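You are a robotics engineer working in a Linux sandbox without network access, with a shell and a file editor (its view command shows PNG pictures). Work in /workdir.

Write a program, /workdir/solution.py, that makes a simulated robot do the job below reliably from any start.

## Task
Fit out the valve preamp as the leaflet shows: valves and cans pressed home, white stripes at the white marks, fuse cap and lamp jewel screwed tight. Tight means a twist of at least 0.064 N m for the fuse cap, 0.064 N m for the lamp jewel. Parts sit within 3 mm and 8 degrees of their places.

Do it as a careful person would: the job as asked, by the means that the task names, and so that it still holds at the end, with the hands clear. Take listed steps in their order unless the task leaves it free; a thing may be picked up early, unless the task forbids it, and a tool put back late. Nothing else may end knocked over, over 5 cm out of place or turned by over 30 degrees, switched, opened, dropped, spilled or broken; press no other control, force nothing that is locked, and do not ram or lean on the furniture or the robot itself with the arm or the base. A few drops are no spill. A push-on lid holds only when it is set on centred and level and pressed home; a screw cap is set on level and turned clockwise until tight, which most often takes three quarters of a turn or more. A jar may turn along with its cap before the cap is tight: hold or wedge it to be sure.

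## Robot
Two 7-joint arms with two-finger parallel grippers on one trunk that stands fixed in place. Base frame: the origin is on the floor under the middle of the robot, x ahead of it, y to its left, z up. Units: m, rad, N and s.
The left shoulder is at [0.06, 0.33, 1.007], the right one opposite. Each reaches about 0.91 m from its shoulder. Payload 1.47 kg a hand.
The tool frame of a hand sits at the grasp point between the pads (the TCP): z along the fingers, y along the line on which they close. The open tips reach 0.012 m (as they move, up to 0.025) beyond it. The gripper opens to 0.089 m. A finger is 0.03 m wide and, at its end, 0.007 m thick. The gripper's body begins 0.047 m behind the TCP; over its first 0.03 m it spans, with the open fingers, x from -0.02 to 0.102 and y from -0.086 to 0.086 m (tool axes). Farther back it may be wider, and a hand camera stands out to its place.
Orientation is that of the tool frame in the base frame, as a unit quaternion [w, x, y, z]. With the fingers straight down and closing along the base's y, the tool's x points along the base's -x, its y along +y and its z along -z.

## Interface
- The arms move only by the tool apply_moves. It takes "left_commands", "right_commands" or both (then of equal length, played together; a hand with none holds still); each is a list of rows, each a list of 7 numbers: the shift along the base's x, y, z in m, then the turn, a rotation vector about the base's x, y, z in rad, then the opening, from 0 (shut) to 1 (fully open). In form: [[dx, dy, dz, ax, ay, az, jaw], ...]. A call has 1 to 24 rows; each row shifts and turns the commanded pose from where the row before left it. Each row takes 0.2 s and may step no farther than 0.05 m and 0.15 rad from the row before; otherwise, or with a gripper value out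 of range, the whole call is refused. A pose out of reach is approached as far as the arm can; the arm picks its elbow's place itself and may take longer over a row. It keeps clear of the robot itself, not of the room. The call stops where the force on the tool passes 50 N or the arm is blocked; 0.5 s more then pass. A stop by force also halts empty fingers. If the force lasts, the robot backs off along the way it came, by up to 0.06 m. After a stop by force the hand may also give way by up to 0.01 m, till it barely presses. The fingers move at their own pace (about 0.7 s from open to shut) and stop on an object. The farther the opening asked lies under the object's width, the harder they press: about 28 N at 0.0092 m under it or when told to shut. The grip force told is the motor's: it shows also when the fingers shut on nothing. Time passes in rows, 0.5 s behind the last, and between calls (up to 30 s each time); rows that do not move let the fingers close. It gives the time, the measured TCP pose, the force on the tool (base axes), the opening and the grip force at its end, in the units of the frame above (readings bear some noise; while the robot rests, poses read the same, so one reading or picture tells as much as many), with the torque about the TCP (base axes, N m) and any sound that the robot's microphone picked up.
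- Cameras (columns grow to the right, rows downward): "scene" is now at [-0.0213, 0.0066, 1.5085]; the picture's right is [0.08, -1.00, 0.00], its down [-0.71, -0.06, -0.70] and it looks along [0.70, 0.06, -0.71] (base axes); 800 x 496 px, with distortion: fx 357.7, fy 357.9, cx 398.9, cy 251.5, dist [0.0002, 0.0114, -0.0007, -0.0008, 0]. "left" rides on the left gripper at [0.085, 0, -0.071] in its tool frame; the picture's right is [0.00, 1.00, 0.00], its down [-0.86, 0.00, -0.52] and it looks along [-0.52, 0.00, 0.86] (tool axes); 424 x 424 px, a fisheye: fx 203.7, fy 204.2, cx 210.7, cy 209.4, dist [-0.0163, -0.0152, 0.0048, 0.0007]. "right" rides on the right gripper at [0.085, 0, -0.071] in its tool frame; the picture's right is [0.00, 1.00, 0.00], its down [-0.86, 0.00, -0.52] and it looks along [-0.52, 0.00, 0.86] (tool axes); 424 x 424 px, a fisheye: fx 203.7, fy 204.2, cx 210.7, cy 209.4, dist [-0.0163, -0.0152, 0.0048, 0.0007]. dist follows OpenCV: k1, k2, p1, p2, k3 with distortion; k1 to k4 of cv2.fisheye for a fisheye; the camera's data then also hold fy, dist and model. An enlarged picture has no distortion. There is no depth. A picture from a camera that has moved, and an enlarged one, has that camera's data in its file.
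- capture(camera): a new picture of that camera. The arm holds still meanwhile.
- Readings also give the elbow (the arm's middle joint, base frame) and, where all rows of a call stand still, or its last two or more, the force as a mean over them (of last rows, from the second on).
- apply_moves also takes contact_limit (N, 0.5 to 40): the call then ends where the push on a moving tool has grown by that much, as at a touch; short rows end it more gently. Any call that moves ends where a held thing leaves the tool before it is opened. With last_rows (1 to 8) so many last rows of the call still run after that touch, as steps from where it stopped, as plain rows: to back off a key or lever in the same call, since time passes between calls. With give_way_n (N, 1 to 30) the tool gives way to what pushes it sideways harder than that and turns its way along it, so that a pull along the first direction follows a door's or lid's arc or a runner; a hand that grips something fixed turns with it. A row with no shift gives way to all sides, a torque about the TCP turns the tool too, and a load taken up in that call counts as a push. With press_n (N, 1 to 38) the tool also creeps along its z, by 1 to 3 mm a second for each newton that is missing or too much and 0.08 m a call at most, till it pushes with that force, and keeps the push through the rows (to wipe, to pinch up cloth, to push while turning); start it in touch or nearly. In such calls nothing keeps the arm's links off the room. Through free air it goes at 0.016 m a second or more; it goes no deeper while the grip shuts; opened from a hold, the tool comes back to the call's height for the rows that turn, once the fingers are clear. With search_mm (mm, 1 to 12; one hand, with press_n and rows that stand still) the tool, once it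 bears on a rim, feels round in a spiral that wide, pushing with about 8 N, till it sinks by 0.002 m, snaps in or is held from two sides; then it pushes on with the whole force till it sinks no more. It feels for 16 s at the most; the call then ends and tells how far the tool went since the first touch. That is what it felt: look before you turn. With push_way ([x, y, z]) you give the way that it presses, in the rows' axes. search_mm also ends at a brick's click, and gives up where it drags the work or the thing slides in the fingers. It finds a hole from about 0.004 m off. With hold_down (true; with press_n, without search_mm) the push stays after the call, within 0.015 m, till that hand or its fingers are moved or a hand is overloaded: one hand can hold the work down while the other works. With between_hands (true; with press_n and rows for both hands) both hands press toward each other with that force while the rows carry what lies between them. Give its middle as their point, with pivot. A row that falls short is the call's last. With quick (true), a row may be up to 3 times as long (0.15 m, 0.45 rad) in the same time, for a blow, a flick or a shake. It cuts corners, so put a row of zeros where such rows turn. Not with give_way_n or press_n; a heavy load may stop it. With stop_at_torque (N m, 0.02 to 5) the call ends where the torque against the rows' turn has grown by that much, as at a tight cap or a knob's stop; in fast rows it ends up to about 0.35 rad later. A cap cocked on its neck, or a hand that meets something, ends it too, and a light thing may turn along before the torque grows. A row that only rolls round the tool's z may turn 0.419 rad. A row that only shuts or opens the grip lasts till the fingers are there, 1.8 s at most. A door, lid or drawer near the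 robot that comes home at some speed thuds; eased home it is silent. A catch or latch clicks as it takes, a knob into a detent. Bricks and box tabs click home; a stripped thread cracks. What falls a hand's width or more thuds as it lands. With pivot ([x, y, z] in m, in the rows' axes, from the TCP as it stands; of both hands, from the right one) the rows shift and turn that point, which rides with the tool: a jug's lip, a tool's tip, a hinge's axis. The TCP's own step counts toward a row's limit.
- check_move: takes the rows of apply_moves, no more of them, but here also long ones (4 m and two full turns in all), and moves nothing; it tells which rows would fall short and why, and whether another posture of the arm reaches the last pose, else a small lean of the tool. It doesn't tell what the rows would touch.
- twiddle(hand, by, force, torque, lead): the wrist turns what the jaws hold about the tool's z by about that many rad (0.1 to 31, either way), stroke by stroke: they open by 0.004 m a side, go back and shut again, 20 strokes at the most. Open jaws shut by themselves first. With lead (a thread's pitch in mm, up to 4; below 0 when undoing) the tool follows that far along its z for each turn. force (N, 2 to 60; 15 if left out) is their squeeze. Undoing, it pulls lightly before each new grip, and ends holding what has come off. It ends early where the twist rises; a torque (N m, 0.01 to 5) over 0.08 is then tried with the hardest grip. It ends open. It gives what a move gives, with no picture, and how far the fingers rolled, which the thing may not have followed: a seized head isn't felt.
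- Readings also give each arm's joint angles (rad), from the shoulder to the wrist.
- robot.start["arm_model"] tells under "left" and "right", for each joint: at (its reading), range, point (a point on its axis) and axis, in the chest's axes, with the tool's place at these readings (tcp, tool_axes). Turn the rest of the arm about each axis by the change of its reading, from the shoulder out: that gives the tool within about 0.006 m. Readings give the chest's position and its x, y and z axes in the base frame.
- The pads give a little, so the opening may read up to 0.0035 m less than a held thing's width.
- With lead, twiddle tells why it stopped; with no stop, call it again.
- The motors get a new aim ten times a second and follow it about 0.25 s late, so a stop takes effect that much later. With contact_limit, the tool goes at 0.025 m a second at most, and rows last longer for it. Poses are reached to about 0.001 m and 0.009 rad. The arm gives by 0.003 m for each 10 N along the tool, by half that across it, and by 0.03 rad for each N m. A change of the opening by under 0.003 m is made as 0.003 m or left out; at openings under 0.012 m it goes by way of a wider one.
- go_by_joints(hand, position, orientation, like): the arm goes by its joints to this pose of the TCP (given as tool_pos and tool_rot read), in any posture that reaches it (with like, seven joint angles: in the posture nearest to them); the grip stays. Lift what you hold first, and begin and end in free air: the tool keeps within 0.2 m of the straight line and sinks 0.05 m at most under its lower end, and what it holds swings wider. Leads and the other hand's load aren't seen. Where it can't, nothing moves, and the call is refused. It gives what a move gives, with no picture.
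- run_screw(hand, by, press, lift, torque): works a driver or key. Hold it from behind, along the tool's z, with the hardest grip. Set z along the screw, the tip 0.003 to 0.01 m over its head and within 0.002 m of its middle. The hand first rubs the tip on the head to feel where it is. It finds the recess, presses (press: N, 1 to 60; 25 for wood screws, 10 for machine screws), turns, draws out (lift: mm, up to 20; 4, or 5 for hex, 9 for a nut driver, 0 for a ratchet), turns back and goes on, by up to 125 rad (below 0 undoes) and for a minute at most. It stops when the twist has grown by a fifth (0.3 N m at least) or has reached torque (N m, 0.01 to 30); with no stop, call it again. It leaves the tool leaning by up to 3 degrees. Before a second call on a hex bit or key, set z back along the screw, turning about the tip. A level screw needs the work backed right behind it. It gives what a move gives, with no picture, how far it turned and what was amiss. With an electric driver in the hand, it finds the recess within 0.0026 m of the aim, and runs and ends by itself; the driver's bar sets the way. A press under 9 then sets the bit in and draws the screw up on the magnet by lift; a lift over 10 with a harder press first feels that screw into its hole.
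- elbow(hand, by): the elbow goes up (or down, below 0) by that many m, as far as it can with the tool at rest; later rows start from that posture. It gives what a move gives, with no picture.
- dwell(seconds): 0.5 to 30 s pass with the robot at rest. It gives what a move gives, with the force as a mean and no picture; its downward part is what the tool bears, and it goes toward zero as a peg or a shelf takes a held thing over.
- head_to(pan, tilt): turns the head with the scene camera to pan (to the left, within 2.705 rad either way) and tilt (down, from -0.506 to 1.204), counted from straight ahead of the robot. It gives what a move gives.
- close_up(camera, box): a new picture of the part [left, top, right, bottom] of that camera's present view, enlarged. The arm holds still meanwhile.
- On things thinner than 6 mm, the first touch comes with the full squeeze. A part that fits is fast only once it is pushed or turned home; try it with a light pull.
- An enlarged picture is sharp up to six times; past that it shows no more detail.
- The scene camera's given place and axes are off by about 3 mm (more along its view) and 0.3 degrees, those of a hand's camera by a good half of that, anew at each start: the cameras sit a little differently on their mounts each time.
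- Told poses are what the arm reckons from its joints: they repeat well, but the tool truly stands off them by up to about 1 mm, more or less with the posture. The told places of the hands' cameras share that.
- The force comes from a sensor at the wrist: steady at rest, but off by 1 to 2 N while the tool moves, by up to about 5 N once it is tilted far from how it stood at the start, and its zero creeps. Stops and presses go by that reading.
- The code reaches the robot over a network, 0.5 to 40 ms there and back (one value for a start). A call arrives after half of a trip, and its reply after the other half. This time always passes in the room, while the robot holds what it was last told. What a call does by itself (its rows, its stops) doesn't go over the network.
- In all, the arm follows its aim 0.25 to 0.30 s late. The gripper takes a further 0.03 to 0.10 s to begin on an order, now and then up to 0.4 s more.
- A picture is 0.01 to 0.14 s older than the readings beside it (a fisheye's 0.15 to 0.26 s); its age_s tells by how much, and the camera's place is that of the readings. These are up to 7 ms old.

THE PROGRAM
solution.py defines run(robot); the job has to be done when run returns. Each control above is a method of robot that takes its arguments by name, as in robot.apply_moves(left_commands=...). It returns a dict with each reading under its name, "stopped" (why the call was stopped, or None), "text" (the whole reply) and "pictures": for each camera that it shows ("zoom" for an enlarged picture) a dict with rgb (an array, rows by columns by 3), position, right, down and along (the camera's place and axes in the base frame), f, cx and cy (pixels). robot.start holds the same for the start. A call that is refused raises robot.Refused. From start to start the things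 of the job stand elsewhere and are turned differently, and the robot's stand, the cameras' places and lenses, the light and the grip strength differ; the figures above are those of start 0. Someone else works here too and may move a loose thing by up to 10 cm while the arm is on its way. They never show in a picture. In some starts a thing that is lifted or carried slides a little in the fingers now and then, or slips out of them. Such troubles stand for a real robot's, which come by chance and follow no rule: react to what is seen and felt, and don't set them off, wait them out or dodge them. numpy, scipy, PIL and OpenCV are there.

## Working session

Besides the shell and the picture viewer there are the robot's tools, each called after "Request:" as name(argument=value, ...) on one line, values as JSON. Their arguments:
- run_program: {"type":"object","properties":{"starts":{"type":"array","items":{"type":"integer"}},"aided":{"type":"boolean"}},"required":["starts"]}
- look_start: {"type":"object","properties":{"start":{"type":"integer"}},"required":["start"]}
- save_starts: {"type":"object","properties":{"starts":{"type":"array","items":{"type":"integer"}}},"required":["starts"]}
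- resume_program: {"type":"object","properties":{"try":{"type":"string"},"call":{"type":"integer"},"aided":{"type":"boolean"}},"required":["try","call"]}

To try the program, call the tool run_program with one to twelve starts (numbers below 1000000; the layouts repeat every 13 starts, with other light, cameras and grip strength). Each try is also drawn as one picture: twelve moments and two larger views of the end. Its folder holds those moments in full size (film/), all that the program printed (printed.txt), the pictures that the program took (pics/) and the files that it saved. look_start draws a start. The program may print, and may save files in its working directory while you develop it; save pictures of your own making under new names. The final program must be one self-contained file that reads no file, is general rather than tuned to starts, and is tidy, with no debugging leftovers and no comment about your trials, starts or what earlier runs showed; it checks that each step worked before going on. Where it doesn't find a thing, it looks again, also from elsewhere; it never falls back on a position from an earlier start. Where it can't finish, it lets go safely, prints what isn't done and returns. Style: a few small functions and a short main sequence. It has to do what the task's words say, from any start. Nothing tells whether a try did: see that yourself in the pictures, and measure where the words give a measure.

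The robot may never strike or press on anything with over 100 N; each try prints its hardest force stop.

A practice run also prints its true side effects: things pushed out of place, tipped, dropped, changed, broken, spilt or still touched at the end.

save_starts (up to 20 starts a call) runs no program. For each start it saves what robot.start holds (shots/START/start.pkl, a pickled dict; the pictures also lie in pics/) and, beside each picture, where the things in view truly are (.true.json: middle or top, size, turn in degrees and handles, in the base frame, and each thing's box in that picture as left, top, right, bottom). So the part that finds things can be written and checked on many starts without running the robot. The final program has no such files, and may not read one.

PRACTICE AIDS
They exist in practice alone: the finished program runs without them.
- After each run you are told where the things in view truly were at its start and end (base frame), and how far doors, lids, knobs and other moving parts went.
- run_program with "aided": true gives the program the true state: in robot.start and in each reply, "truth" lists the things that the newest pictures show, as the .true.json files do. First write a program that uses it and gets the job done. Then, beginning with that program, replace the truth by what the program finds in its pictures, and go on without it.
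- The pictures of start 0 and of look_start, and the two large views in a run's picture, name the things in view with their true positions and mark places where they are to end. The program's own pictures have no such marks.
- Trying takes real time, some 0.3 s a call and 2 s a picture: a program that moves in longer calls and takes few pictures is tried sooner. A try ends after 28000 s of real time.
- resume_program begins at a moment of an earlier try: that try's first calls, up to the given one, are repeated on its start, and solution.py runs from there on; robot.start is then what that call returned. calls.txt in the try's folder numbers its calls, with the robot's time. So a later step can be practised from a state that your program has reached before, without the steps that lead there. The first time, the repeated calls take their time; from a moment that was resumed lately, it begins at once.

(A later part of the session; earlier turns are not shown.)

Request:
run_program(starts=[7,8,9,10,11,12], aided=true)

```text
start 7: the program ran to its end; ended at 1117 s after 822 calls; force stops 0; side effects: none; picture: runs/023_start7/film.png
truly, at the start (base frame, m): valve preamp middle [0.779, 0.023, 0.797], turned -88.0 degrees; output valve middle [0.708, 0.346, 0.799], turned -28.0 degrees; rectifier valve middle [0.717, 0.275, 0.789], turned -133.0 degrees; small valve middle [0.652, 0.266, 0.782], turned -83.0 degrees; small valve middle [0.642, 0.337, 0.782], turned -83.0 degrees; small valve middle [0.583, 0.329, 0.782], turned -83.0 degrees; shield can middle [0.561, -0.065, 0.772], turned -111.0 degrees; shield can middle [0.527, -0.15, 0.772], turned -90.0 degrees; shield can middle [0.588, -0.007, 0.772], turned -51.0 degrees;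 fuse cap middle [0.711, -0.172, 0.753], turned -58.0 degrees; lamp jewel middle [0.578, -0.202, 0.752], turned -100.0 degrees; door lever middle [0.339, 0.522, 1.021], turned to -0.0 degrees (shut 0.0, open 40.0); tall block middle [0.57, -0.282, 0.78], turned -94.0 degrees; tall block middle [0.643, -0.282, 0.78], turned -87.0 degrees; short block middle [0.563, -0.356, 0.755], turned -86.0 degrees; extra tall block middle [0.727, -0.278, 0.792], turned -94.0 degrees
truly, at the end (base frame, m): valve preamp middle [0.777, 0.023, 0.797], turned -88.0 degrees; output valve middle [0.815, 0.124, 0.85], turned -88.0 degrees; rectifier valve middle [0.817, 0.046, 0.84], turned -87.0 degrees; small valve middle [0.743, 0.028, 0.827], turned -110.0 degrees; small valve middle [0.74, 0.142, 0.827], turned -103.0 degrees; small valve middle [0.742, 0.085, 0.827], turned -98.0 degrees; shield can middle [0.74, 0.142, 0.828], turned -99.0 degrees; shield can middle [0.741, 0.085, 0.828], turned -49.0 degrees; shield can middle [0.743, 0.028, 0.828], turned -60.0 degrees; fuse cap middle [0.746, -0.093, 0.82], turned -64.0 degrees; lamp jewel middle [0.745, -0.033, 0.812], turned -67.0 degrees; door lever middle [0.339, 0.522, 1.021], turned to -0.0 degrees (shut 0.0, open 40.0); door middle [0.05, 0.522, 0.999], turned to 0.0 degrees (shut 0.0, open 100.0); tall block middle [0.57, -0.282, 0.78], turned -94.0 degrees; short block middle [0.563, -0.356, 0.755], turned -86.0 degrees; short block middle [0.563, -0.428, 0.755], turned -91.0 degrees
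truly, parts that move: door lever turns from 0 (shut) to 40 (open) degrees: -0 at the start, -0 to -0 on the way, -0 at the end; door turns from 0 (shut) to 100 (open) degrees: 0 at the start, 0 to 0 on the way, 0 at the end
valve V3: it is not where it should be
yellow can: it does not hold in its seat
Not done: []

start 8: the program ran to its end; ended at 954 s after 719 calls; force stops 0; side effects: none; picture: runs/023_start8/film.png
truly, at the start (base frame, m): valve preamp middle [0.798, -0.028, 0.797], turned -92.0 degrees; output valve middle [0.663, 0.352, 0.799], turned -3.0 degrees; rectifier valve middle [0.702, 0.291, 0.789], turned -108.0 degrees; small valve middle [0.646, 0.256, 0.782], turned -58.0 degrees; small valve middle [0.608, 0.316, 0.782], turned -58.0 degrees; small valve middle [0.557, 0.284, 0.782], turned -58.0 degrees; shield can middle [0.627, -0.139, 0.772], turned -84.0 degrees; shield can middle [0.641, -0.226, 0.772], turned -107.0 degrees; shield can middle [0.673, -0.042, 0.772], turned -96.0 degrees; fuse cap middle [0.565, -0.172, 0.753], turned -90.0 degrees; lamp jewel middle [0.553, -0.074, 0.752], turned -123.0 degrees; door lever middle [0.339, 0.522, 1.021], turned to -0.0 degrees (shut 0.0, open 40.0); valve holder middle [0.63, 0.288, 0.75], turned -58.0 degrees; tall block middle [0.57, -0.282, 0.78], turned -94.0 degrees; tall block middle [0.643, -0.282, 0.78], turned -87.0 degrees; short block middle [0.563, -0.356, 0.755], turned -86.0 degrees
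truly, at the end (base frame, m): valve preamp middle [0.798, -0.028, 0.797], turned -92.0 degrees; output valve middle [0.842, 0.071, 0.851], turned -92.0 degrees; rectifier valve middle [0.84, -0.007, 0.84], turned -90.0 degrees; small valve middle [0.764, -0.021, 0.827], turned -84.0 degrees; small valve middle [0.768, 0.093, 0.827], turned -80.0 degrees; small valve middle [0.766, 0.036, 0.827], turned -79.0 degrees; shield can middle [0.768, 0.093, 0.828], turned -47.0 degrees; shield can middle [0.766, 0.037, 0.828], turned 14.0 degrees; shield can middle [0.764, -0.02, 0.828], turned -124.0 degrees; fuse cap middle [0.76, -0.141, 0.82], turned -103.0 degrees; lamp jewel middle [0.762, -0.081, 0.812], turned -144.0 degrees; door lever middle [0.339, 0.522, 1.021], turned to -0.0 degrees (shut 0.0, open 40.0); door middle [0.05, 0.522, 0.999], turned to 0.0 degrees (shut 0.0, open 100.0); tall block middle [0.57, -0.282, 0.78], turned -94.0 degrees; short block middle [0.563, -0.356, 0.755], turned -86.0 degrees; short block middle [0.563, -0.428, 0.755], turned -91.0 degrees
truly, parts that move: door lever turns from 0 (shut) to 40 (open) degrees: -0 at the start, -0 to -0 on the way, -0 at the end; door turns from 0 (shut) to 100 (open) degrees: 0 at the start, 0 to 0 on the way, 0 at the end
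Not done: []

start 9: the program ran to its end; ended at 1125 s after 774 calls; force stops 0; side effects: none; picture: runs/023_start9/film.png
truly, at the start (base frame, m): valve preamp middle [0.805, -0.004, 0.797], turned -86.0 degrees; output valve middle [0.736, 0.326, 0.799], turned -59.0 degrees; rectifier valve middle [0.708, 0.26, 0.789], turned -164.0 degrees; small valve middle [0.647, 0.287, 0.782], turned -114.0 degrees; small valve middle [0.676, 0.353, 0.782], turned -114.0 degrees; small valve middle [0.621, 0.377, 0.782], turned -114.0 degrees; shield can middle [0.639, -0.133, 0.772], turned -79.0 degrees; shield can middle [0.654, -0.214, 0.772], turned -78.0 degrees; shield can middle [0.635, 0.04, 0.772], turned -106.0 degrees; fuse cap middle [0.56, -0.11, 0.753], turned -69.0 degrees; lamp jewel middle [0.558, -0.175, 0.752], turned -74.0 degrees; door lever middle [0.339, 0.522, 1.021], turned to -0.0 degrees (shut 0.0, open 40.0); tall block middle [0.57, -0.282, 0.78], turned -94.0 degrees; tall block middle [0.643, -0.282, 0.78], turned -87.0 degrees; short block middle [0.563, -0.356, 0.755], turned -86.0 degrees; extra tall block middle [0.727, -0.278, 0.792], turned -94.0 degrees
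truly, at the end (base frame, m): valve preamp middle [0.805, -0.004, 0.797], turned -87.0 degrees; output valve middle [0.685, 0.293, 0.779], turned 86.0 degrees; rectifier valve middle [0.844, 0.02, 0.84], turned -87.0 degrees; small valve middle [0.597, 0.241, 0.75], turned 29.0 degrees; small valve middle [0.706, 0.393, 0.757], turned 169.0 degrees; small valve middle [0.534, 0.447, 0.75], turned -41.0 degrees; shield can middle [0.638, -0.135, 0.772], turned -80.0 degrees; shield can middle [0.653, -0.215, 0.772], turned -77.0 degrees; shield can middle [0.635, 0.039, 0.772], turned -105.0 degrees; fuse cap middle [0.778, -0.121, 0.82], turned -99.0 degrees; lamp jewel middle [0.774, -0.061, 0.812], turned -89.0 degrees; door lever middle [0.339, 0.522, 1.021], turned to -0.0 degrees (shut 0.0, open 40.0); door middle [0.05, 0.522, 0.999], turned to 0.0 degrees (shut 0.0, open 100.0); tall block middle [0.57, -0.282, 0.78], turned -94.0 degrees; short block middle [0.563, -0.356, 0.755], turned -86.0 degrees; short block middle [0.563, -0.428, 0.755], turned -91.0 degrees
truly, parts that move: door lever turns from 0 (shut) to 40 (open) degrees: -0 at the start, -0 to -0 on the way, -0 at the end; door turns from 0 (shut) to 100 (open) degrees: 0 at the start, 0 to 0 on the way, 0 at the end
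output valve: it is not where it should be
output valve: it does not hold in its seat
output valve: it is not where it should be
valve V3: it is not where it should be
valve V3: it is not where it should be
valve V3: it is not where it should be
valve V2: it is not where it should be
valve V2: it is not where it should be
valve V2: it is not where it should be
valve V1: it is not where it should be
valve V1: it is not where it should be
valve V1: it is not where it should be
red can: its seat is not where it should be
red can: its seat is not where it should be
red can: its seat is not where it should be
yellow can: its seat is not where it should be
yellow can: its seat is not where it should be
yellow can: its seat is not where it should be
blue can: its seat is not where it should be
blue can: its seat is not where it should be
blue can: its seat is not where it should be
Not done: ['output valve', 'valve V3', 'valve V2', 'valve V1', 'red can', 'yellow can', 'blue can']

start 10: the program ran to its end; ended at 1179 s after 864 calls; force stops 0; side effects: none; picture: runs/023_start10/film.png
truly, at the start (base frame, m): valve preamp middle [0.841, -0.034, 0.797], turned -82.0 degrees; output valve middle [0.714, 0.335, 0.799], turned -38.0 degrees; rectifier valve middle [0.711, 0.263, 0.789], turned -143.0 degrees; small valve middle [0.645, 0.267, 0.782], turned -93.0 degrees; small valve middle [0.648, 0.339, 0.782], turned -93.0 degrees; small valve middle [0.588, 0.341, 0.782], turned -93.0 degrees; shield can middle [0.558, -0.041, 0.772], turned -113.0 degrees; shield can middle [0.644, -0.211, 0.772], turned -82.0 degrees; shield can middle [0.631, 0.019, 0.772], turned -99.0 degrees; fuse cap middle [0.706, 0.024, 0.753], turned -114.0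 degrees; lamp jewel middle [0.579, -0.156, 0.752], turned -93.0 degrees; door lever middle [0.339, 0.522, 1.021], turned to -0.0 degrees (shut 0.0, open 40.0); tall block middle [0.57, -0.282, 0.78], turned -94.0 degrees; tall block middle [0.643, -0.282, 0.78], turned -87.0 degrees; short block middle [0.563, -0.356, 0.755], turned -86.0 degrees; valve holder middle [0.651, 0.302, 0.75], turned -93.0 degrees
truly, at the end (base frame, m): valve preamp middle [0.841, -0.033, 0.797], turned -83.0 degrees; output valve middle [0.715, 0.335, 0.799], turned -72.0 degrees; rectifier valve middle [0.711, 0.264, 0.789], turned -49.0 degrees; small valve middle [0.806, -0.032, 0.827], turned -118.0 degrees; small valve middle [0.792, 0.081, 0.827], turned -107.0 degrees; small valve middle [0.799, 0.025, 0.827], turned -117.0 degrees; shield can middle [0.792, 0.081, 0.828], turned -139.0 degrees; shield can middle [0.644, -0.213, 0.772], turned -81.0 degrees; shield can middle [0.806, -0.032, 0.828], turned -105.0 degrees; fuse cap middle [0.822, -0.152, 0.82], turned -132.0 degrees; lamp jewel middle [0.814, -0.092, 0.812], turned -93.0 degrees; door lever middle [0.339, 0.522, 1.021], turned to -0.0 degrees (shut 0.0, open 40.0); door middle [0.05, 0.522, 0.999], turned to -0.0 degrees (shut 0.0, open 100.0); tall block middle [0.57, -0.283, 0.78], turned -91.0 degrees; short block middle [0.563, -0.356, 0.755], turned -86.0 degrees; short block middle [0.563, -0.428, 0.755], turned -91.0 degrees
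truly, parts that move: door lever turns from 0 (shut) to 40 (open) degrees: -0 at the start, -0 to -0 on the way, -0 at the end; door turns from 0 (shut) to 100 (open) degrees: 0 at the start, 0 to 0 on the way, -0 at the end
rectifier: its seat is not where it should be
rectifier: its seat is not where it should be
rectifier: its seat is not where it should be
output valve: the fingers met something on their way down
output valve: stopped (left hand): the arm was blocked (forearm on something outside); the commanded pose is now the measured one
output valve: stopped (left hand): the arm was blocked (forearm on something outside); the commanded pose is now the measured one
yellow can: its seat is not where it should be
yellow can: its seat is not where it should be
yellow can: its seat is not where it should be
Not done: ['rectifier', 'output valve', 'yellow can']

start 11: the program ran to its end; ended at 1188 s after 875 calls; force stops 0; side effects: none; picture: runs/023_start11/film.png
truly, at the start (base frame, m): valve preamp middle [0.816, -0.01, 0.797], turned -106.0 degrees; output valve middle [0.721, 0.342, 0.799], turned -40.0 degrees; rectifier valve middle [0.715, 0.271, 0.789], turned -145.0 degrees; small valve middle [0.65, 0.276, 0.782], turned -95.0 degrees; small valve middle [0.655, 0.347, 0.782], turned -95.0 degrees; small valve middle [0.596, 0.352, 0.782], turned -95.0 degrees; shield can middle [0.539, -0.059, 0.772], turned -89.0 degrees; shield can middle [0.711, -0.218, 0.772], turned -92.0 degrees; shield can middle [0.647, -0.046, 0.772], turned -77.0 degrees; fuse cap middle [0.661, -0.139, 0.753], turned -106.0 degrees; lamp jewel middle [0.565, -0.192, 0.752], turned -92.0 degrees; door lever middle [0.339, 0.522, 1.021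], turned to -0.0 degrees (shut 0.0, open 40.0); tall block middle [0.57, -0.282, 0.78], turned -93.0 degrees; tall block middle [0.643, -0.282, 0.78], turned -87.0 degrees; valve holder middle [0.656, 0.311, 0.75], turned -95.0 degrees
truly, at the end (base frame, m): valve preamp middle [0.815, -0.009, 0.797], turned -106.0 degrees; output valve middle [0.721, 0.341, 0.799], turned -99.0 degrees; rectifier valve middle [0.716, 0.269, 0.789], turned -70.0 degrees; small valve middle [0.785, 0.006, 0.827], turned -114.0 degrees; small valve middle [0.816, 0.116, 0.827], turned -133.0 degrees; small valve middle [0.8, 0.061, 0.827], turned -136.0 degrees; shield can middle [0.816, 0.116, 0.828], turned -75.0 degrees; shield can middle [0.8, 0.061, 0.828], turned 8.0 degrees; shield can middle [0.784, 0.006, 0.828], turned -54.0 degrees; fuse cap middle [0.751, -0.11, 0.82], turned -133.0 degrees; lamp jewel middle [0.767, -0.052, 0.812], turned -126.0 degrees; door lever middle [0.339, 0.522, 1.021], turned to -0.0 degrees (shut 0.0, open 40.0); door middle [0.05, 0.522, 0.999], turned to -0.0 degrees (shut 0.0, open 100.0); tall block middle [0.57, -0.282, 0.78], turned -93.0 degrees; short block middle [0.563, -0.356, 0.755], turned -86.0 degrees; short block middle [0.563, -0.428, 0.755], turned -91.0 degrees
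truly, parts that move: door lever turns from 0 (shut) to 40 (open) degrees: -0 at the start, -0 to -0 on the way, -0 at the end; door turns from 0 (shut) to 100 (open) degrees: 0 at the start, 0 to 0 on the way, -0 at the end
rectifier: its seat is not where it should be
rectifier: its seat is not where it should be
rectifier: its seat is not where it should be
output valve: stopped (left hand): the arm was blocked (forearm on something outside); the commanded pose is now the measured one
output valve: stopped (left hand): the arm was blocked (forearm on something outside); the commanded pose is now the measured one
output valve: stopped (left hand): the arm was blocked (forearm on something outside); the commanded pose is now the measured one
lamp jewel: it is not where it should be
Not done: ['rectifier', 'output valve']

start 12: the program ran to its end; ended at 1131 s after 843 calls; force stops 0; side effects: none; picture: runs/023_start12/film.png
truly, at the start (base frame, m): valve preamp middle [0.817, -0.034, 0.797], turned -91.0 degrees; output valve middle [0.735, 0.286, 0.799], turned -40.0 degrees; rectifier valve middle [0.73, 0.215, 0.789], turned -145.0 degrees; small valve middle [0.664, 0.22, 0.782], turned -95.0 degrees; small valve middle [0.67, 0.292, 0.782], turned -95.0 degrees; small valve middle [0.61, 0.296, 0.782], turned -95.0 degrees; shield can middle [0.653, -0.134, 0.772], turned -94.0 degrees; shield can middle [0.612, -0.215, 0.772], turned -77.0 degrees; shield can middle [0.649, -0.035, 0.772], turned -103.0 degrees; fuse cap middle [0.551, -0.111, 0.753], turned -115.0 degrees; lamp jewel middle [0.698, -0.158, 0.752], turned -78.0 degrees; door lever middle [0.339, 0.522, 1.021], turned to -0.0 degrees (shut 0.0, open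 40.0); tall block middle [0.57, -0.282, 0.78], turned -94.0 degrees; tall block middle [0.643, -0.282, 0.78], turned -87.0 degrees; short block middle [0.563, -0.356, 0.755], turned -86.0 degrees; valve holder middle [0.671, 0.255, 0.75], turned -95.0 degrees
truly, at the end (base frame, m): valve preamp middle [0.816, -0.034, 0.797], turned -92.0 degrees; output valve middle [0.736, 0.286, 0.799], turned -92.0 degrees; rectifier valve middle [0.728, 0.214, 0.789], turned -51.0 degrees; small valve middle [0.783, -0.027, 0.827], turned -115.0 degrees; small valve middle [0.786, 0.087, 0.827], turned -115.0 degrees; small valve middle [0.784, 0.03, 0.827], turned -114.0 degrees; shield can middle [0.786, 0.087, 0.828], turned -78.0 degrees; shield can middle [0.784, 0.03, 0.828], turned 21.0 degrees; shield can middle [0.783, -0.027, 0.828], turned -118.0 degrees; fuse cap middle [0.779, -0.148, 0.82], turned -138.0 degrees; lamp jewel middle [0.781, -0.088, 0.812], turned -68.0 degrees; door lever middle [0.339, 0.522, 1.021], turned to -0.0 degrees (shut 0.0, open 40.0); door middle [0.05, 0.522, 0.999], turned to -0.0 degrees (shut 0.0, open 100.0); tall block middle [0.57, -0.282, 0.78], turned -94.0 degrees; short block middle [0.563, -0.356, 0.755], turned -86.0 degrees; short block middle [0.563, -0.428, 0.755], turned -91.0 degrees
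truly, parts that move: door lever turns from 0 (shut) to 40 (open) degrees: -0 at the start, -0 to -0 on the way, -0 at the end; door turns from 0 (shut) to 100 (open) degrees: 0 at the start, 0 to 0 on the way, -0 at the end
rectifier: its seat is not where it should be
rectifier: its seat is not where it should be
rectifier: its seat is not where it should be
output valve: the fingers met something on their way down
output valve: the fingers met something on their way down
output valve: the fingers met something on their way down
blue can: it has slid in the fingers
blue can: it has slid in the fingers
Not done: ['rectifier', 'output valve']
```

```bash
cd /workdir; python3 dev/an.py 023 | grep -v "!! .* seat is not\|!! valve V. it is not" | cut -c1-200 | awk 'length($0)<201' | head -90
```

```text
##### 023_start10
[output valve call 188]  289.6 STOP fit/take stopped in row 1 (left hand): the arm was blocked (forearm on somethin [0.7134, 0.3202, 0.8775] [0.2, 0.6, -0.7] [-0.08, -0.01, -0.1] 0.0564
[output valve call 188]  291.6 STOP fit/take stopped in row 1 (left hand): the arm was blocked (forearm on somethin [0.7145, 0.3049, 0.8768] [0.3, 0.4, -0.8] [-0.08, -0.02, -0.1] 0.0564
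[output valve call 188]  291.6 !! output valve: the fingers met something on their way down
[output valve call 233]  314.9 STOP take/carry stopped (left hand): the arm was blocked (forearm on something outside [0.7014, 0.313, 0.8898] [0.5, 0.4, -0.6] [-0.06, 0.0, -0.1] 0.0564
[output valve call 233]  314.9 !! output valve: stopped (left hand): the arm was blocked (forearm on something outside)
[output valve call 233]  317.8 STOP stopped in row 5 (left hand): the arm was blocked; the commanded pose [0.7014, 0.3109, 0.9617] [0.3, 0.3, -0.5] [-0.06, 0.01, -0.1] 0.0683
[output valve call 250]  318.9 STOP fit/survey stopped in row 2 (left hand): the arm was blocked; the commanded pose [0.6737, 0.3122, 0.9826] [0.4, 0.3, -0.7] [-0.05, 0.0, -0.09] 0.0683
[output valve call 250]  344.6 STOP take/carry stopped (left hand): the arm was blocked (forearm on something outside [0.6997, 0.3122, 0.8877] [0.4, 0.8, -0.4] [-0.09, 0.04, -0.13] 0.0564
[output valve call 250]  344.6 !! output valve: stopped (left hand): the arm was blocked (forearm on something outside)
[yellow can call 468]  576.1 REFUSED go_by_joints it found no way there; nothing moved
[yellow can call 468]  577.2 REFUSED go_by_joints it found no way there; nothing moved
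[yellow can call 506]  627.8 REFUSED go_by_joints it found no way there; nothing moved
[yellow can call 506]  628.9 REFUSED go_by_joints it found no way there; nothing moved
[fuse cap call 785] 1179.4 !! Not done: ['rectifier', 'output valve', 'yellow can']
low: output valve:take:0.39 valve V2:take:0.34 valve V1:take:0.36 red can:seat:0.39
##### 023_start11
[rectifier call 133]  208.3 STOP fit/put_back stopped in row 1 (left hand): the force on the tool changed by as much [0.7138, 0.2671, 0.8218] [0.0, -0.6, -0.2] [0.04, -0.05, 0.07] 0.028
[output valve call 178]  307.4 STOP take/carry stopped (left hand): the arm was blocked (forearm on something outside [0.691, 0.3223, 0.8887] [0.2, -0.6, 0.5] [0.06, 0.03, 0.08] 0.0568
[output valve call 178]  307.4 !! output valve: stopped (left hand): the arm was blocked (forearm on something outside)
[output valve call 244]  324.6 STOP take/carry stopped (left hand): the arm was blocked (forearm on something outside [0.6958, 0.3169, 0.8916] [0.1, -0.8, 0.1] [0.07, -0.03, 0.1] 0.0556
[output valve call 244]  324.6 !! output valve: stopped (left hand): the arm was blocked (forearm on something outside)
[output valve call 257]  341.9 STOP take/carry stopped (left hand): the arm was blocked (forearm on something outside [0.695, 0.3179, 0.8914] [0.2, -1.0, 0.0] [0.09, -0.04, 0.13] 0.0556
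[output valve call 257]  341.9 !! output valve: stopped (left hand): the arm was blocked (forearm on something outside)
[blue can call 505]  607.5 STOP fit/plug stopped in row 3 (right hand): the force on the tool changed by as muc [0.7855, 0.0038, 0.8525] [-1.3, 0.4, 0.5] [-0.04, 0.25, 0.05] 0.0296
[lamp jewel call 587]  680.1 !! lamp jewel: it is not where it should be
[fuse cap call 789] 1188.4 !! Not done: ['rectifier', 'output valve']
low: valve V3:take:0.39 valve V1:take:0.36 lamp jewel:take:0.09
##### 023_start12
[output valve call 195]  289.0 STOP fit/take stopped in row 2 (left hand): the arm was blocked (forearm on somethin [0.736, 0.2681, 0.858] [0.4, 0.8, 0.1] [-0.04, 0.05, -0.06] 0.056
[output valve call 195]  291.0 STOP fit/take stopped in row 1 (left hand): the arm was blocked (forearm on somethin [0.7367, 0.2541, 0.8564] [0.1, 1.1, 1.5] [-0.08, 0.0, -0.05] 0.056
[output valve call 195]  291.0 !! output valve: the fingers met something on their way down
[output valve call 236]  318.9 STOP fit/take stopped in row 3 (left hand): the arm was blocked (forearm on somethin [0.7351, 0.2687, 0.8575] [0.4, 0.6, 0.2] [-0.02, 0.06, -0.05] 0.056
[output valve call 236]  320.9 STOP fit/take stopped in row 1 (left hand): the arm was blocked (forearm on somethin [0.7355, 0.2532, 0.8568] [0.4, 1.1, 2.2] [-0.07, 0.07, -0.06] 0.056
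[output valve call 236]  320.9 !! output valve: the fingers met something on their way down
[output valve call 258]  349.9 STOP fit/take stopped in row 2 (left hand): the arm was blocked; the commanded pose [0.7354, 0.2699, 0.8569] [0.6, 1.3, 0.8] [-0.06, 0.07, -0.1] 0.056
[output valve call 258]  351.9 STOP fit/take stopped in row 1 (left hand): the arm was blocked (forearm on somethin [0.7365, 0.2537, 0.8565] [0.3, 1.5, 3.0] [-0.09, 0.11, -0.07] 0.056
[output valve call 258]  351.9 !! output valve: the fingers met something on their way down
[blue can call 536]  639.1 held [-3.4 -0.2 0. ] score 0.55 w 0.0293 ('TRUE', ([-2.4, 0.1, 2. ]), 'tilt', 1, 'yaw-amp', -25)
[blue can call 536]  645.0 !! blue can: it has slid in the fingers
[blue can call 562]  670.8 held [-7.6 -0. 0. ] score 0.60 w 0.0293 ('TRUE', ([-4.6, -0.1, -0.9]), 'tilt', 5, 'yaw-amp', -26)
[blue can call 562]  677.3 !! blue can: it has slid in the fingers
[fuse cap call 755] 1131.3 !! Not done: ['rectifier', 'output valve']
low: valve V1:take:0.38
##### 023_start7
[valve V3 call 187]  226.5 !! valve V3: it is not where it should be
[valve V2 call 246]  297.6 held [ 1. -0.3 0. ] score 0.49 w 0.0203 ('TRUE', ([ 0.6, -0.4, -3. ]), 'tilt', 0, 'yaw-amp', -10)
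[red can call 334]  397.2 STOP fit/plug stopped in row 3 (right hand): the force on the tool changed by as muc [0.7418, 0.1409, 0.8528] [1.4, -0.4, 1.5] [-0.1, 0.23, 0.14] 0.0301
[yellow can call 383]  467.0 SOUND heard: pop
[yellow can call 383]  475.9 STOP fit/put_back stopped in row 1 (right hand): the force on the tool changed by as muc [0.5259, -0.1512, 0.7897] [0.9, -0.4, 1.1] [0.05, 0.14, 0.06] 0.0301
[yellow can call 383]  477.5 !! yellow can: it does not hold in its seat
[yellow can call 437]  511.7 STOP fit/plug stopped in row 3 (right hand): the force on the tool changed by as muc [0.7427, 0.0833, 0.8528] [1.1, -0.3, 1.1] [-0.05, 0.17, 0.08] 0.0301
[blue can call 485]  560.0 STOP fit/plug stopped in row 3 (right hand): the force on the tool changed by as muc [0.7428, 0.0272, 0.8513] [0.7, -0.5, 0.6] [0.07, 0.12, 0.05] 0.0301
[lamp jewel call 564]  654.3 STOP fit/screw stopped in row 1 (right hand): the force on the tool changed by as muc [0.7415, -0.034, 0.8388] [0.8, -0.7, 1.0] [0.06, 0.15, 0.08] 0.0206
low: output valve:take:0.33 valve V3:take:0.30 valve V3:take:0.31
##### 023_start8
low: rectifier:take:0.38 output valve:take:0.34 output valve:take:0.38 output valve:take:0.31 output valve:take:0.39 output valve:take:0.34 output valve:take:0.36 output valve:fit:0.37 valve V3:take:0
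##### 023_start9
[output valve call 111]  165.6 !! output valve: it is not where it should be
[output valve call 134]  248.4 SOUND heard: pop
[output valve call 134]  253.4 STOP fit/put_back stopped in row 1 (left hand): the force on the tool changed by as much [0.7352, 0.3264, 0.8286] [0.1, 1.0, 0.9] [-0.12, 0.07, -0.08] 0.0435
[output valve call 134]  255.3 !! output valve: it does not hold in its seat
[output valve call 213]  272.4 !! output valve: it is not where it should be
[valve V3 call 225]  291.2 !! valve V3: it is not where it should be
[valve V3 call 239]  304.6 !! valve V3: it is not where it should be
[valve V3 call 249]  318.6 !! valve V3: it is not where it should be
[valve V2 call 259]  332.7 !! valve V2: it is not where it should be
[valve V2 call 269]  346.2 !! valve V2: it is not where it should be
[valve V2 call 279]  359.9 !! valve V2: it is not where it should be
[valve V1 call 289]  373.3 !! valve V1: it is not where it should be
[valve V1 call 299]  386.5 !! valve V1: it is not where it should be
[valve V1 call 309]  400.0 !! valve V1: it is not where it should be
[fuse cap call 700] 1124.7 !! Not done: ['output valve', 'valve V3', 'valve V2', 'valve V1', 'red can', 'yellow can', 'blue can']
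low: output valve:take:0.29 output valve:take:0.30 output valve:face_mark:0.04 valve V3:take:0.18 valve V3:take:0.17 valve V3:take:0.18 valve V2:take:0.12 valve V2:take:0.12 valve V2:take:0.15 valve V
```

```bash
cd /workdir; ls; wc -l src/*.py dev/*.py; cat src/a_base.py
```

```text
dev
pics
runs
shots
solution.py
src
start0
tmp
  226 src/a_base.py
  236 src/b_find.py
   97 src/b_see.py
  102 src/c_plan.py
  223 src/d_job.py
   20 dev/an.py
   35 dev/cal.py
  101 dev/debug.py
   28 dev/ds.py
   16 dev/e1.py
   24 dev/e2.py
   19 dev/e3.py
   13 dev/e4.py
   26 dev/e5.py
   20 dev/e6.py
   18 dev/e7.py
    9 dev/e8.py
   11 dev/e9.py
   18 dev/env.py
   15 dev/g1.py
    8 dev/lay.py
  110 dev/lib0.py
   13 dev/mont.py
   30 dev/plan_test.py
   39 dev/prof.py
   28 dev/prof2.py
  126 dev/see_truth.py
   21 dev/sh.py
    1 dev/st1.py
   23 dev/tl.py
   34 dev/travel_test.py
    9 dev/view.py
 1699 total
"""Fits out the valve preamp: valves, shield cans, fuse, lamp jewel and fuse cap."""
from dataclasses import dataclass

import cv2
import numpy as np
from scipy import ndimage
from scipy.optimize import least_squares, minimize
from scipy.spatial.transform import Rotation

UP = np.array([0.0, 0.0, 1.0])
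TABLE, HOLDER_TOP, DECK = 0.740, 0.760, 0.796
WALL_Y = 0.50
FULL_OPENING = 0.0889
TIGHT, THREAD = 0.12, 6 * np.pi  # the twist that ends the screwing, and the turn that the threads take
PAD_MIDDLE, PAD_CORNER = (0.0, 0.0, 0.003), (-0.013, 0.0, 0.023)


class Trouble(Exception):
    """A step did not work."""


@dataclass(frozen=True)
class Kind:
    """A kind of round part. Outlines are (radius, height) in mm; heights count from the foot of the part."""
    profile: tuple      # its shape, from the foot up
    rings: tuple        # the circles that show on its top
    marks: tuple        # the circles of its seat, over the deck
    pad: tuple          # the point of the tool that takes the part's axis ...
    hold: float         # ... this far over the foot
    rim: float          # the height of the foot where it meets its seat
    home: float         # and where it is home
    sure: float = 0.3   # the match with a picture from which it counts as seen


OCTAL_SOCKET = ((17.9, 14), (16.2, 15), (4, 15))
FUSE_HOLDER = ((11, 10.5), (6.6, 20), (4.5, 20))
RECTIFIER = Kind(((16.5, 14), (16, 33), (15, 74.5), (11.3, 82.5), (4, 86.5)),
                 ((11.3, 82.5), (14.9, 75.5)), OCTAL_SOCKET, PAD_MIDDLE, 0.058, 0.811, 0.797)
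OUTPUT = Kind(((16.5, 14), (16.5, 33), (22.1, 61.5), (20.2, 73), (14.6, 95), (11.3, 102.5), (4, 106.5)),
              ((11.3, 102.5), (14.4, 95.5)), OCTAL_SOCKET, PAD_MIDDLE, 0.067, 0.811, 0.797)
SMALL = Kind(((10.4, 7.5), (10.7, 46.5), (1.6, 58)), ((1.6, 58),),
             ((12.4, 8), (10.7, 9), (1.5, 9)), PAD_MIDDLE, 0.039, 0.805, 0.798)
CAN = Kind(((15, 0), (15, 62.5), (13.6, 64)), ((13.5, 64), (6.9, 64)),
           ((10.7, 48), (1.6, 60)), PAD_MIDDLE, 0.047, 0.856, 0.796)
FUSE = Kind(((3.1, 15), (3.1, 31.5), (2.6, 32)), ((2.7, 32),), FUSE_HOLDER, PAD_CORNER, 0.020, 0.816, 0.796, 0.45)
JEWEL = Kind(((10, 0), (10.5, 17.5), (4, 25)), ((10.6, 17.5), (9.1, 18)),
             ((10.1, 3, 6), (6.2, 7)), PAD_CORNER, 0.0065, 0.817, 0.799, 0.42)
CAP = Kind(((10.9, 0), (10.9, 25), (10, 27)), ((10, 27),), FUSE_HOLDER, PAD_CORNER, 0.0065, 0.828, 0.806)


@dataclass(eq=False)
class Part:
    name: str
    kind: Kind
    seat: tuple         # its place on the preamp
    slot: tuple = None  # its hole in the holder, with the height of its foot there
    paint: str = None   # the colour by which a loose part is found
    foot: np.ndarray = None
    fitted: bool = False

    width = property(lambda self: max(radius for radius, z in self.kind.profile[2 * self.keyed:]) / 500)
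    height = property(lambda self: self.kind.profile[-1][1] / 1000)
    keyed = property(lambda self: self.kind in (RECTIFIER, OUTPUT))


def kit():
    """The parts in the leaflet's order."""
    v1, v2, v3, lamp, fuse = ((x, -0.034) for x in (-0.120, -0.063, -0.006, 0.055, 0.115))
    return [
        Part('rectifier', RECTIFIER, (-0.022, 0.041), (0.036, 0.062, 0.746)),
        Part('output valve', OUTPUT, (-0.100, 0.041), (-0.036, 0.062, 0.746)),
        Part('valve V3', SMALL, v3, (0.036, -0.004, 0.753)),
        Part('valve V2', SMALL, v2, (-0.036, -0.064, 0.753)),
        Part('valve V1', SMALL, v1, (-0.036, -0.004, 0.753)),
        Part('red can', CAN, v1, paint='red'),
        Part('yellow can', CAN, v2, paint='yellow'),
        Part('blue can', CAN, v3, paint='blue'),
        Part('fuse', FUSE, fuse, (0.036, -0.064, 0.745)),
        Part('lamp jewel', JEWEL, lamp, paint='red'),
        Part('fuse cap', CAP, fuse, paint='black'),
    ]


def heading(angle):
    return np.array([np.cos(angle), np.sin(angle), 0.0])


def wrap(angle):
    return (angle + np.pi) % (2 * np.pi) - np.pi


def placed(pose, points):
    """Points given in the frame of a thing standing at pose (x, y, yaw), in the base frame."""
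    return points @ np.array([heading(pose[2]), heading(pose[2] + np.pi / 2), UP]) + [pose[0], pose[1], 0.0]


def tool_frame(azimuth, tilt):
    """Fingers down, leaning by tilt toward azimuth, with the camera on top."""
    return Rotation.from_euler('ZYX', [azimuth, -tilt, np.pi])


def tcp_at(part, foot, rot):
    return foot + part.kind.hold * UP - rot.apply(part.kind.pad)


# ---------------------------------------------------------------- the arms

class Hand:
    """One arm with its gripper and camera."""

    def __init__(self, robot, side):
        self.robot, self.side, self.reply = robot, side, robot.start
        self.sign = 1 if side == 'left' else -1
        self.model = {k: np.array(v) for k, v in robot.start['arm_model'][side].items()}
        self.chest = np.array(robot.start['chest position'])
        self.shoulder = self.chest + self.model['point'][0]
        self.jaw = 1.0
        self.parked = self.steady = False
        self.first_rot, self.mount = self.rot, camera_mount(self)

    pos = property(lambda self: np.array(self.reply[self.side + '_tool_pos']))
    rot = property(lambda self: Rotation.from_quat(np.roll(self.reply[self.side + '_tool_rot'], -1)))
    force = property(lambda self: np.array(self.reply[self.side + '_ft_force']))
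    azimuth = property(lambda self: self.rot.as_euler('ZYX')[0])
    width = property(lambda self: self.reply[self.side + '_width'])

    def rows(self, by=(0, 0, 0), turn=(0, 0, 0), step=0.025, swing=0.14):
        count = int(max(np.linalg.norm(by) / step, np.linalg.norm(turn) / swing)) + 1
        return [[*(np.r_[by, turn] / count).tolist(), self.jaw]] * count

    def jaw_row(self, opening):
        self.jaw = float(np.clip(opening / FULL_OPENING, 0, 1))
        return self.rows()

    def play(self, rows, **options):
        """Plays rows; tells why they were stopped, if they were."""
        self.parked = self.steady = False
        for i in range(0, len(rows), 24):
            self.reply = self.robot.apply_moves(**{self.side + '_commands': rows[i:i + 24]}, **options)
            if self.reply['stopped']:
                return self.reply['stopped']
        return None

    def shift(self, by, turn=(0, 0, 0), **options):
        return self.play(self.rows(by, turn), **options)

    def go(self, rows, **options):
        """Plays rows that nothing should stop."""
        if self.play(rows, **options):
            raise Trouble(self.reply['stopped'])

    def grip(self, opening):
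        self.play(self.jaw_row(opening))

    def rest(self):
        if not self.steady:
            self.reply, self.steady = self.robot.dwell(seconds=0.5), True

    def links(self, joints):
        """The TCP, the tool's axes and the joints' places at these joint angles."""
        m = self.model
        turn, origin, places = np.eye(3), self.chest, []
        turns = Rotation.from_rotvec(m['axis'] * (joints - m['at'])[:, None]).as_matrix()
        for point, own in zip(m['point'], turns):
            places.append(turn @ point + origin)
            origin, turn = origin + turn @ (point - own @ point), turn @ own
        return turn @ m['tcp'] + origin, turn @ m['tool_axes'].T, np.array(places)

    def posture(self, pos, rot, near=None):
        """Joint angles for a pose: those nearest to near, or else with a straight wrist and the elbow up."""
        def error(joints):
            tcp, axes, places = self.links(joints)
            liking = joints * [0, 0, 0.05, 0, 0.3, 0, 0.02] if near is None else 0.2 * (joints - near)
            outward = np.maximum(0, self.sign * places[3:5, 1] - 0.35) * (20 if self.side == 'left' else 1)
            return np.r_[100 * (tcp - pos), 20 * (axes - rot.as_matrix()).ravel(), liking, outward]

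        low, high = self.model['range'].T
        first = [-self.sign * self.bearing(pos), 0.5, 0, 1.7, 0, 0.5, 0] if near is None else near
        return least_squares(error, np.clip(first, low + 0.11, high - 0.11), bounds=(low + 0.1, high - 0.1)).x

    def bearing(self, pos):
        return np.arctan2(pos[1] - self.shoulder[1], pos[0] - self.shoulder[0])

    def spare_reach(self, pos, rot):
        along = rot.apply(UP)
        arm = pos - 0.247 * along - self.shoulder
        return 0.649 - np.hypot(np.linalg.norm(np.cross(arm, along)) - 0.076, arm @ along)

    def stages(self, a, b, depth=0):
        """Splits the way between two (place, turn, joints) till the joints keep the tool near the straight line."""
        between = (a[2] + b[2]) / 2
        stray = self.links(between)[0] - (self.links(a[2])[0] + self.links(b[2])[0]) / 2
        leeway = 0.006 + max(0, min(a[0][2], b[0][2]) - 0.97) / 2
        if stray[2] > -leeway and np.linalg.norm(stray) < 4 * leeway:
            return [b]
        if depth == 4:
            return [(*b[:2], None)]
        pos, rot = (a[0] + b[0]) / 2, Rotation.concatenate([a[1], b[1]]).mean()
        middle = (pos, rot, self.posture(pos, rot, between))
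        return self.stages(a, middle, depth + 1) + self.stages(middle, b, depth + 1)

    def travel(self, pos, rot):
        """Goes straight to a pose, by the joints so that the elbow stays off the wall."""
        joints = np.array(self.reply[self.side + '_joint angles'])
        for at, way, like in self.stages((self.pos, self.rot, joints), (pos, rot, self.posture(pos, rot))):
            if like is None or not self.swing(at, way, like):
                self.shift(at - self.pos, (way * self.rot.inv()).as_rotvec())
            if self.reply['stopped']:
                raise Trouble(self.reply['stopped'])

    def swing(self, pos, rot, like):
        self.parked = self.steady = False
        try:
            self.reply = self.robot.go_by_joints(hand=self.side, position=pos.tolist(), like=like.tolist(),
                                                 orientation=np.roll(rot.as_quat(), 1).tolist())
        except self.robot.Refused:
            return False
        return True

    def park(self):
        """Goes where the arm hides nothing on the table and is in nobody's way."""
        if not self.parked:
            if self.pos[2] < 0.98:
                self.shift([-0.04, 0, 0.99 - self.pos[2]])
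            self.travel(np.array([0.36, 0.30 * self.sign, 1.13]), tool_frame(0, 0))
            self.parked = True
```

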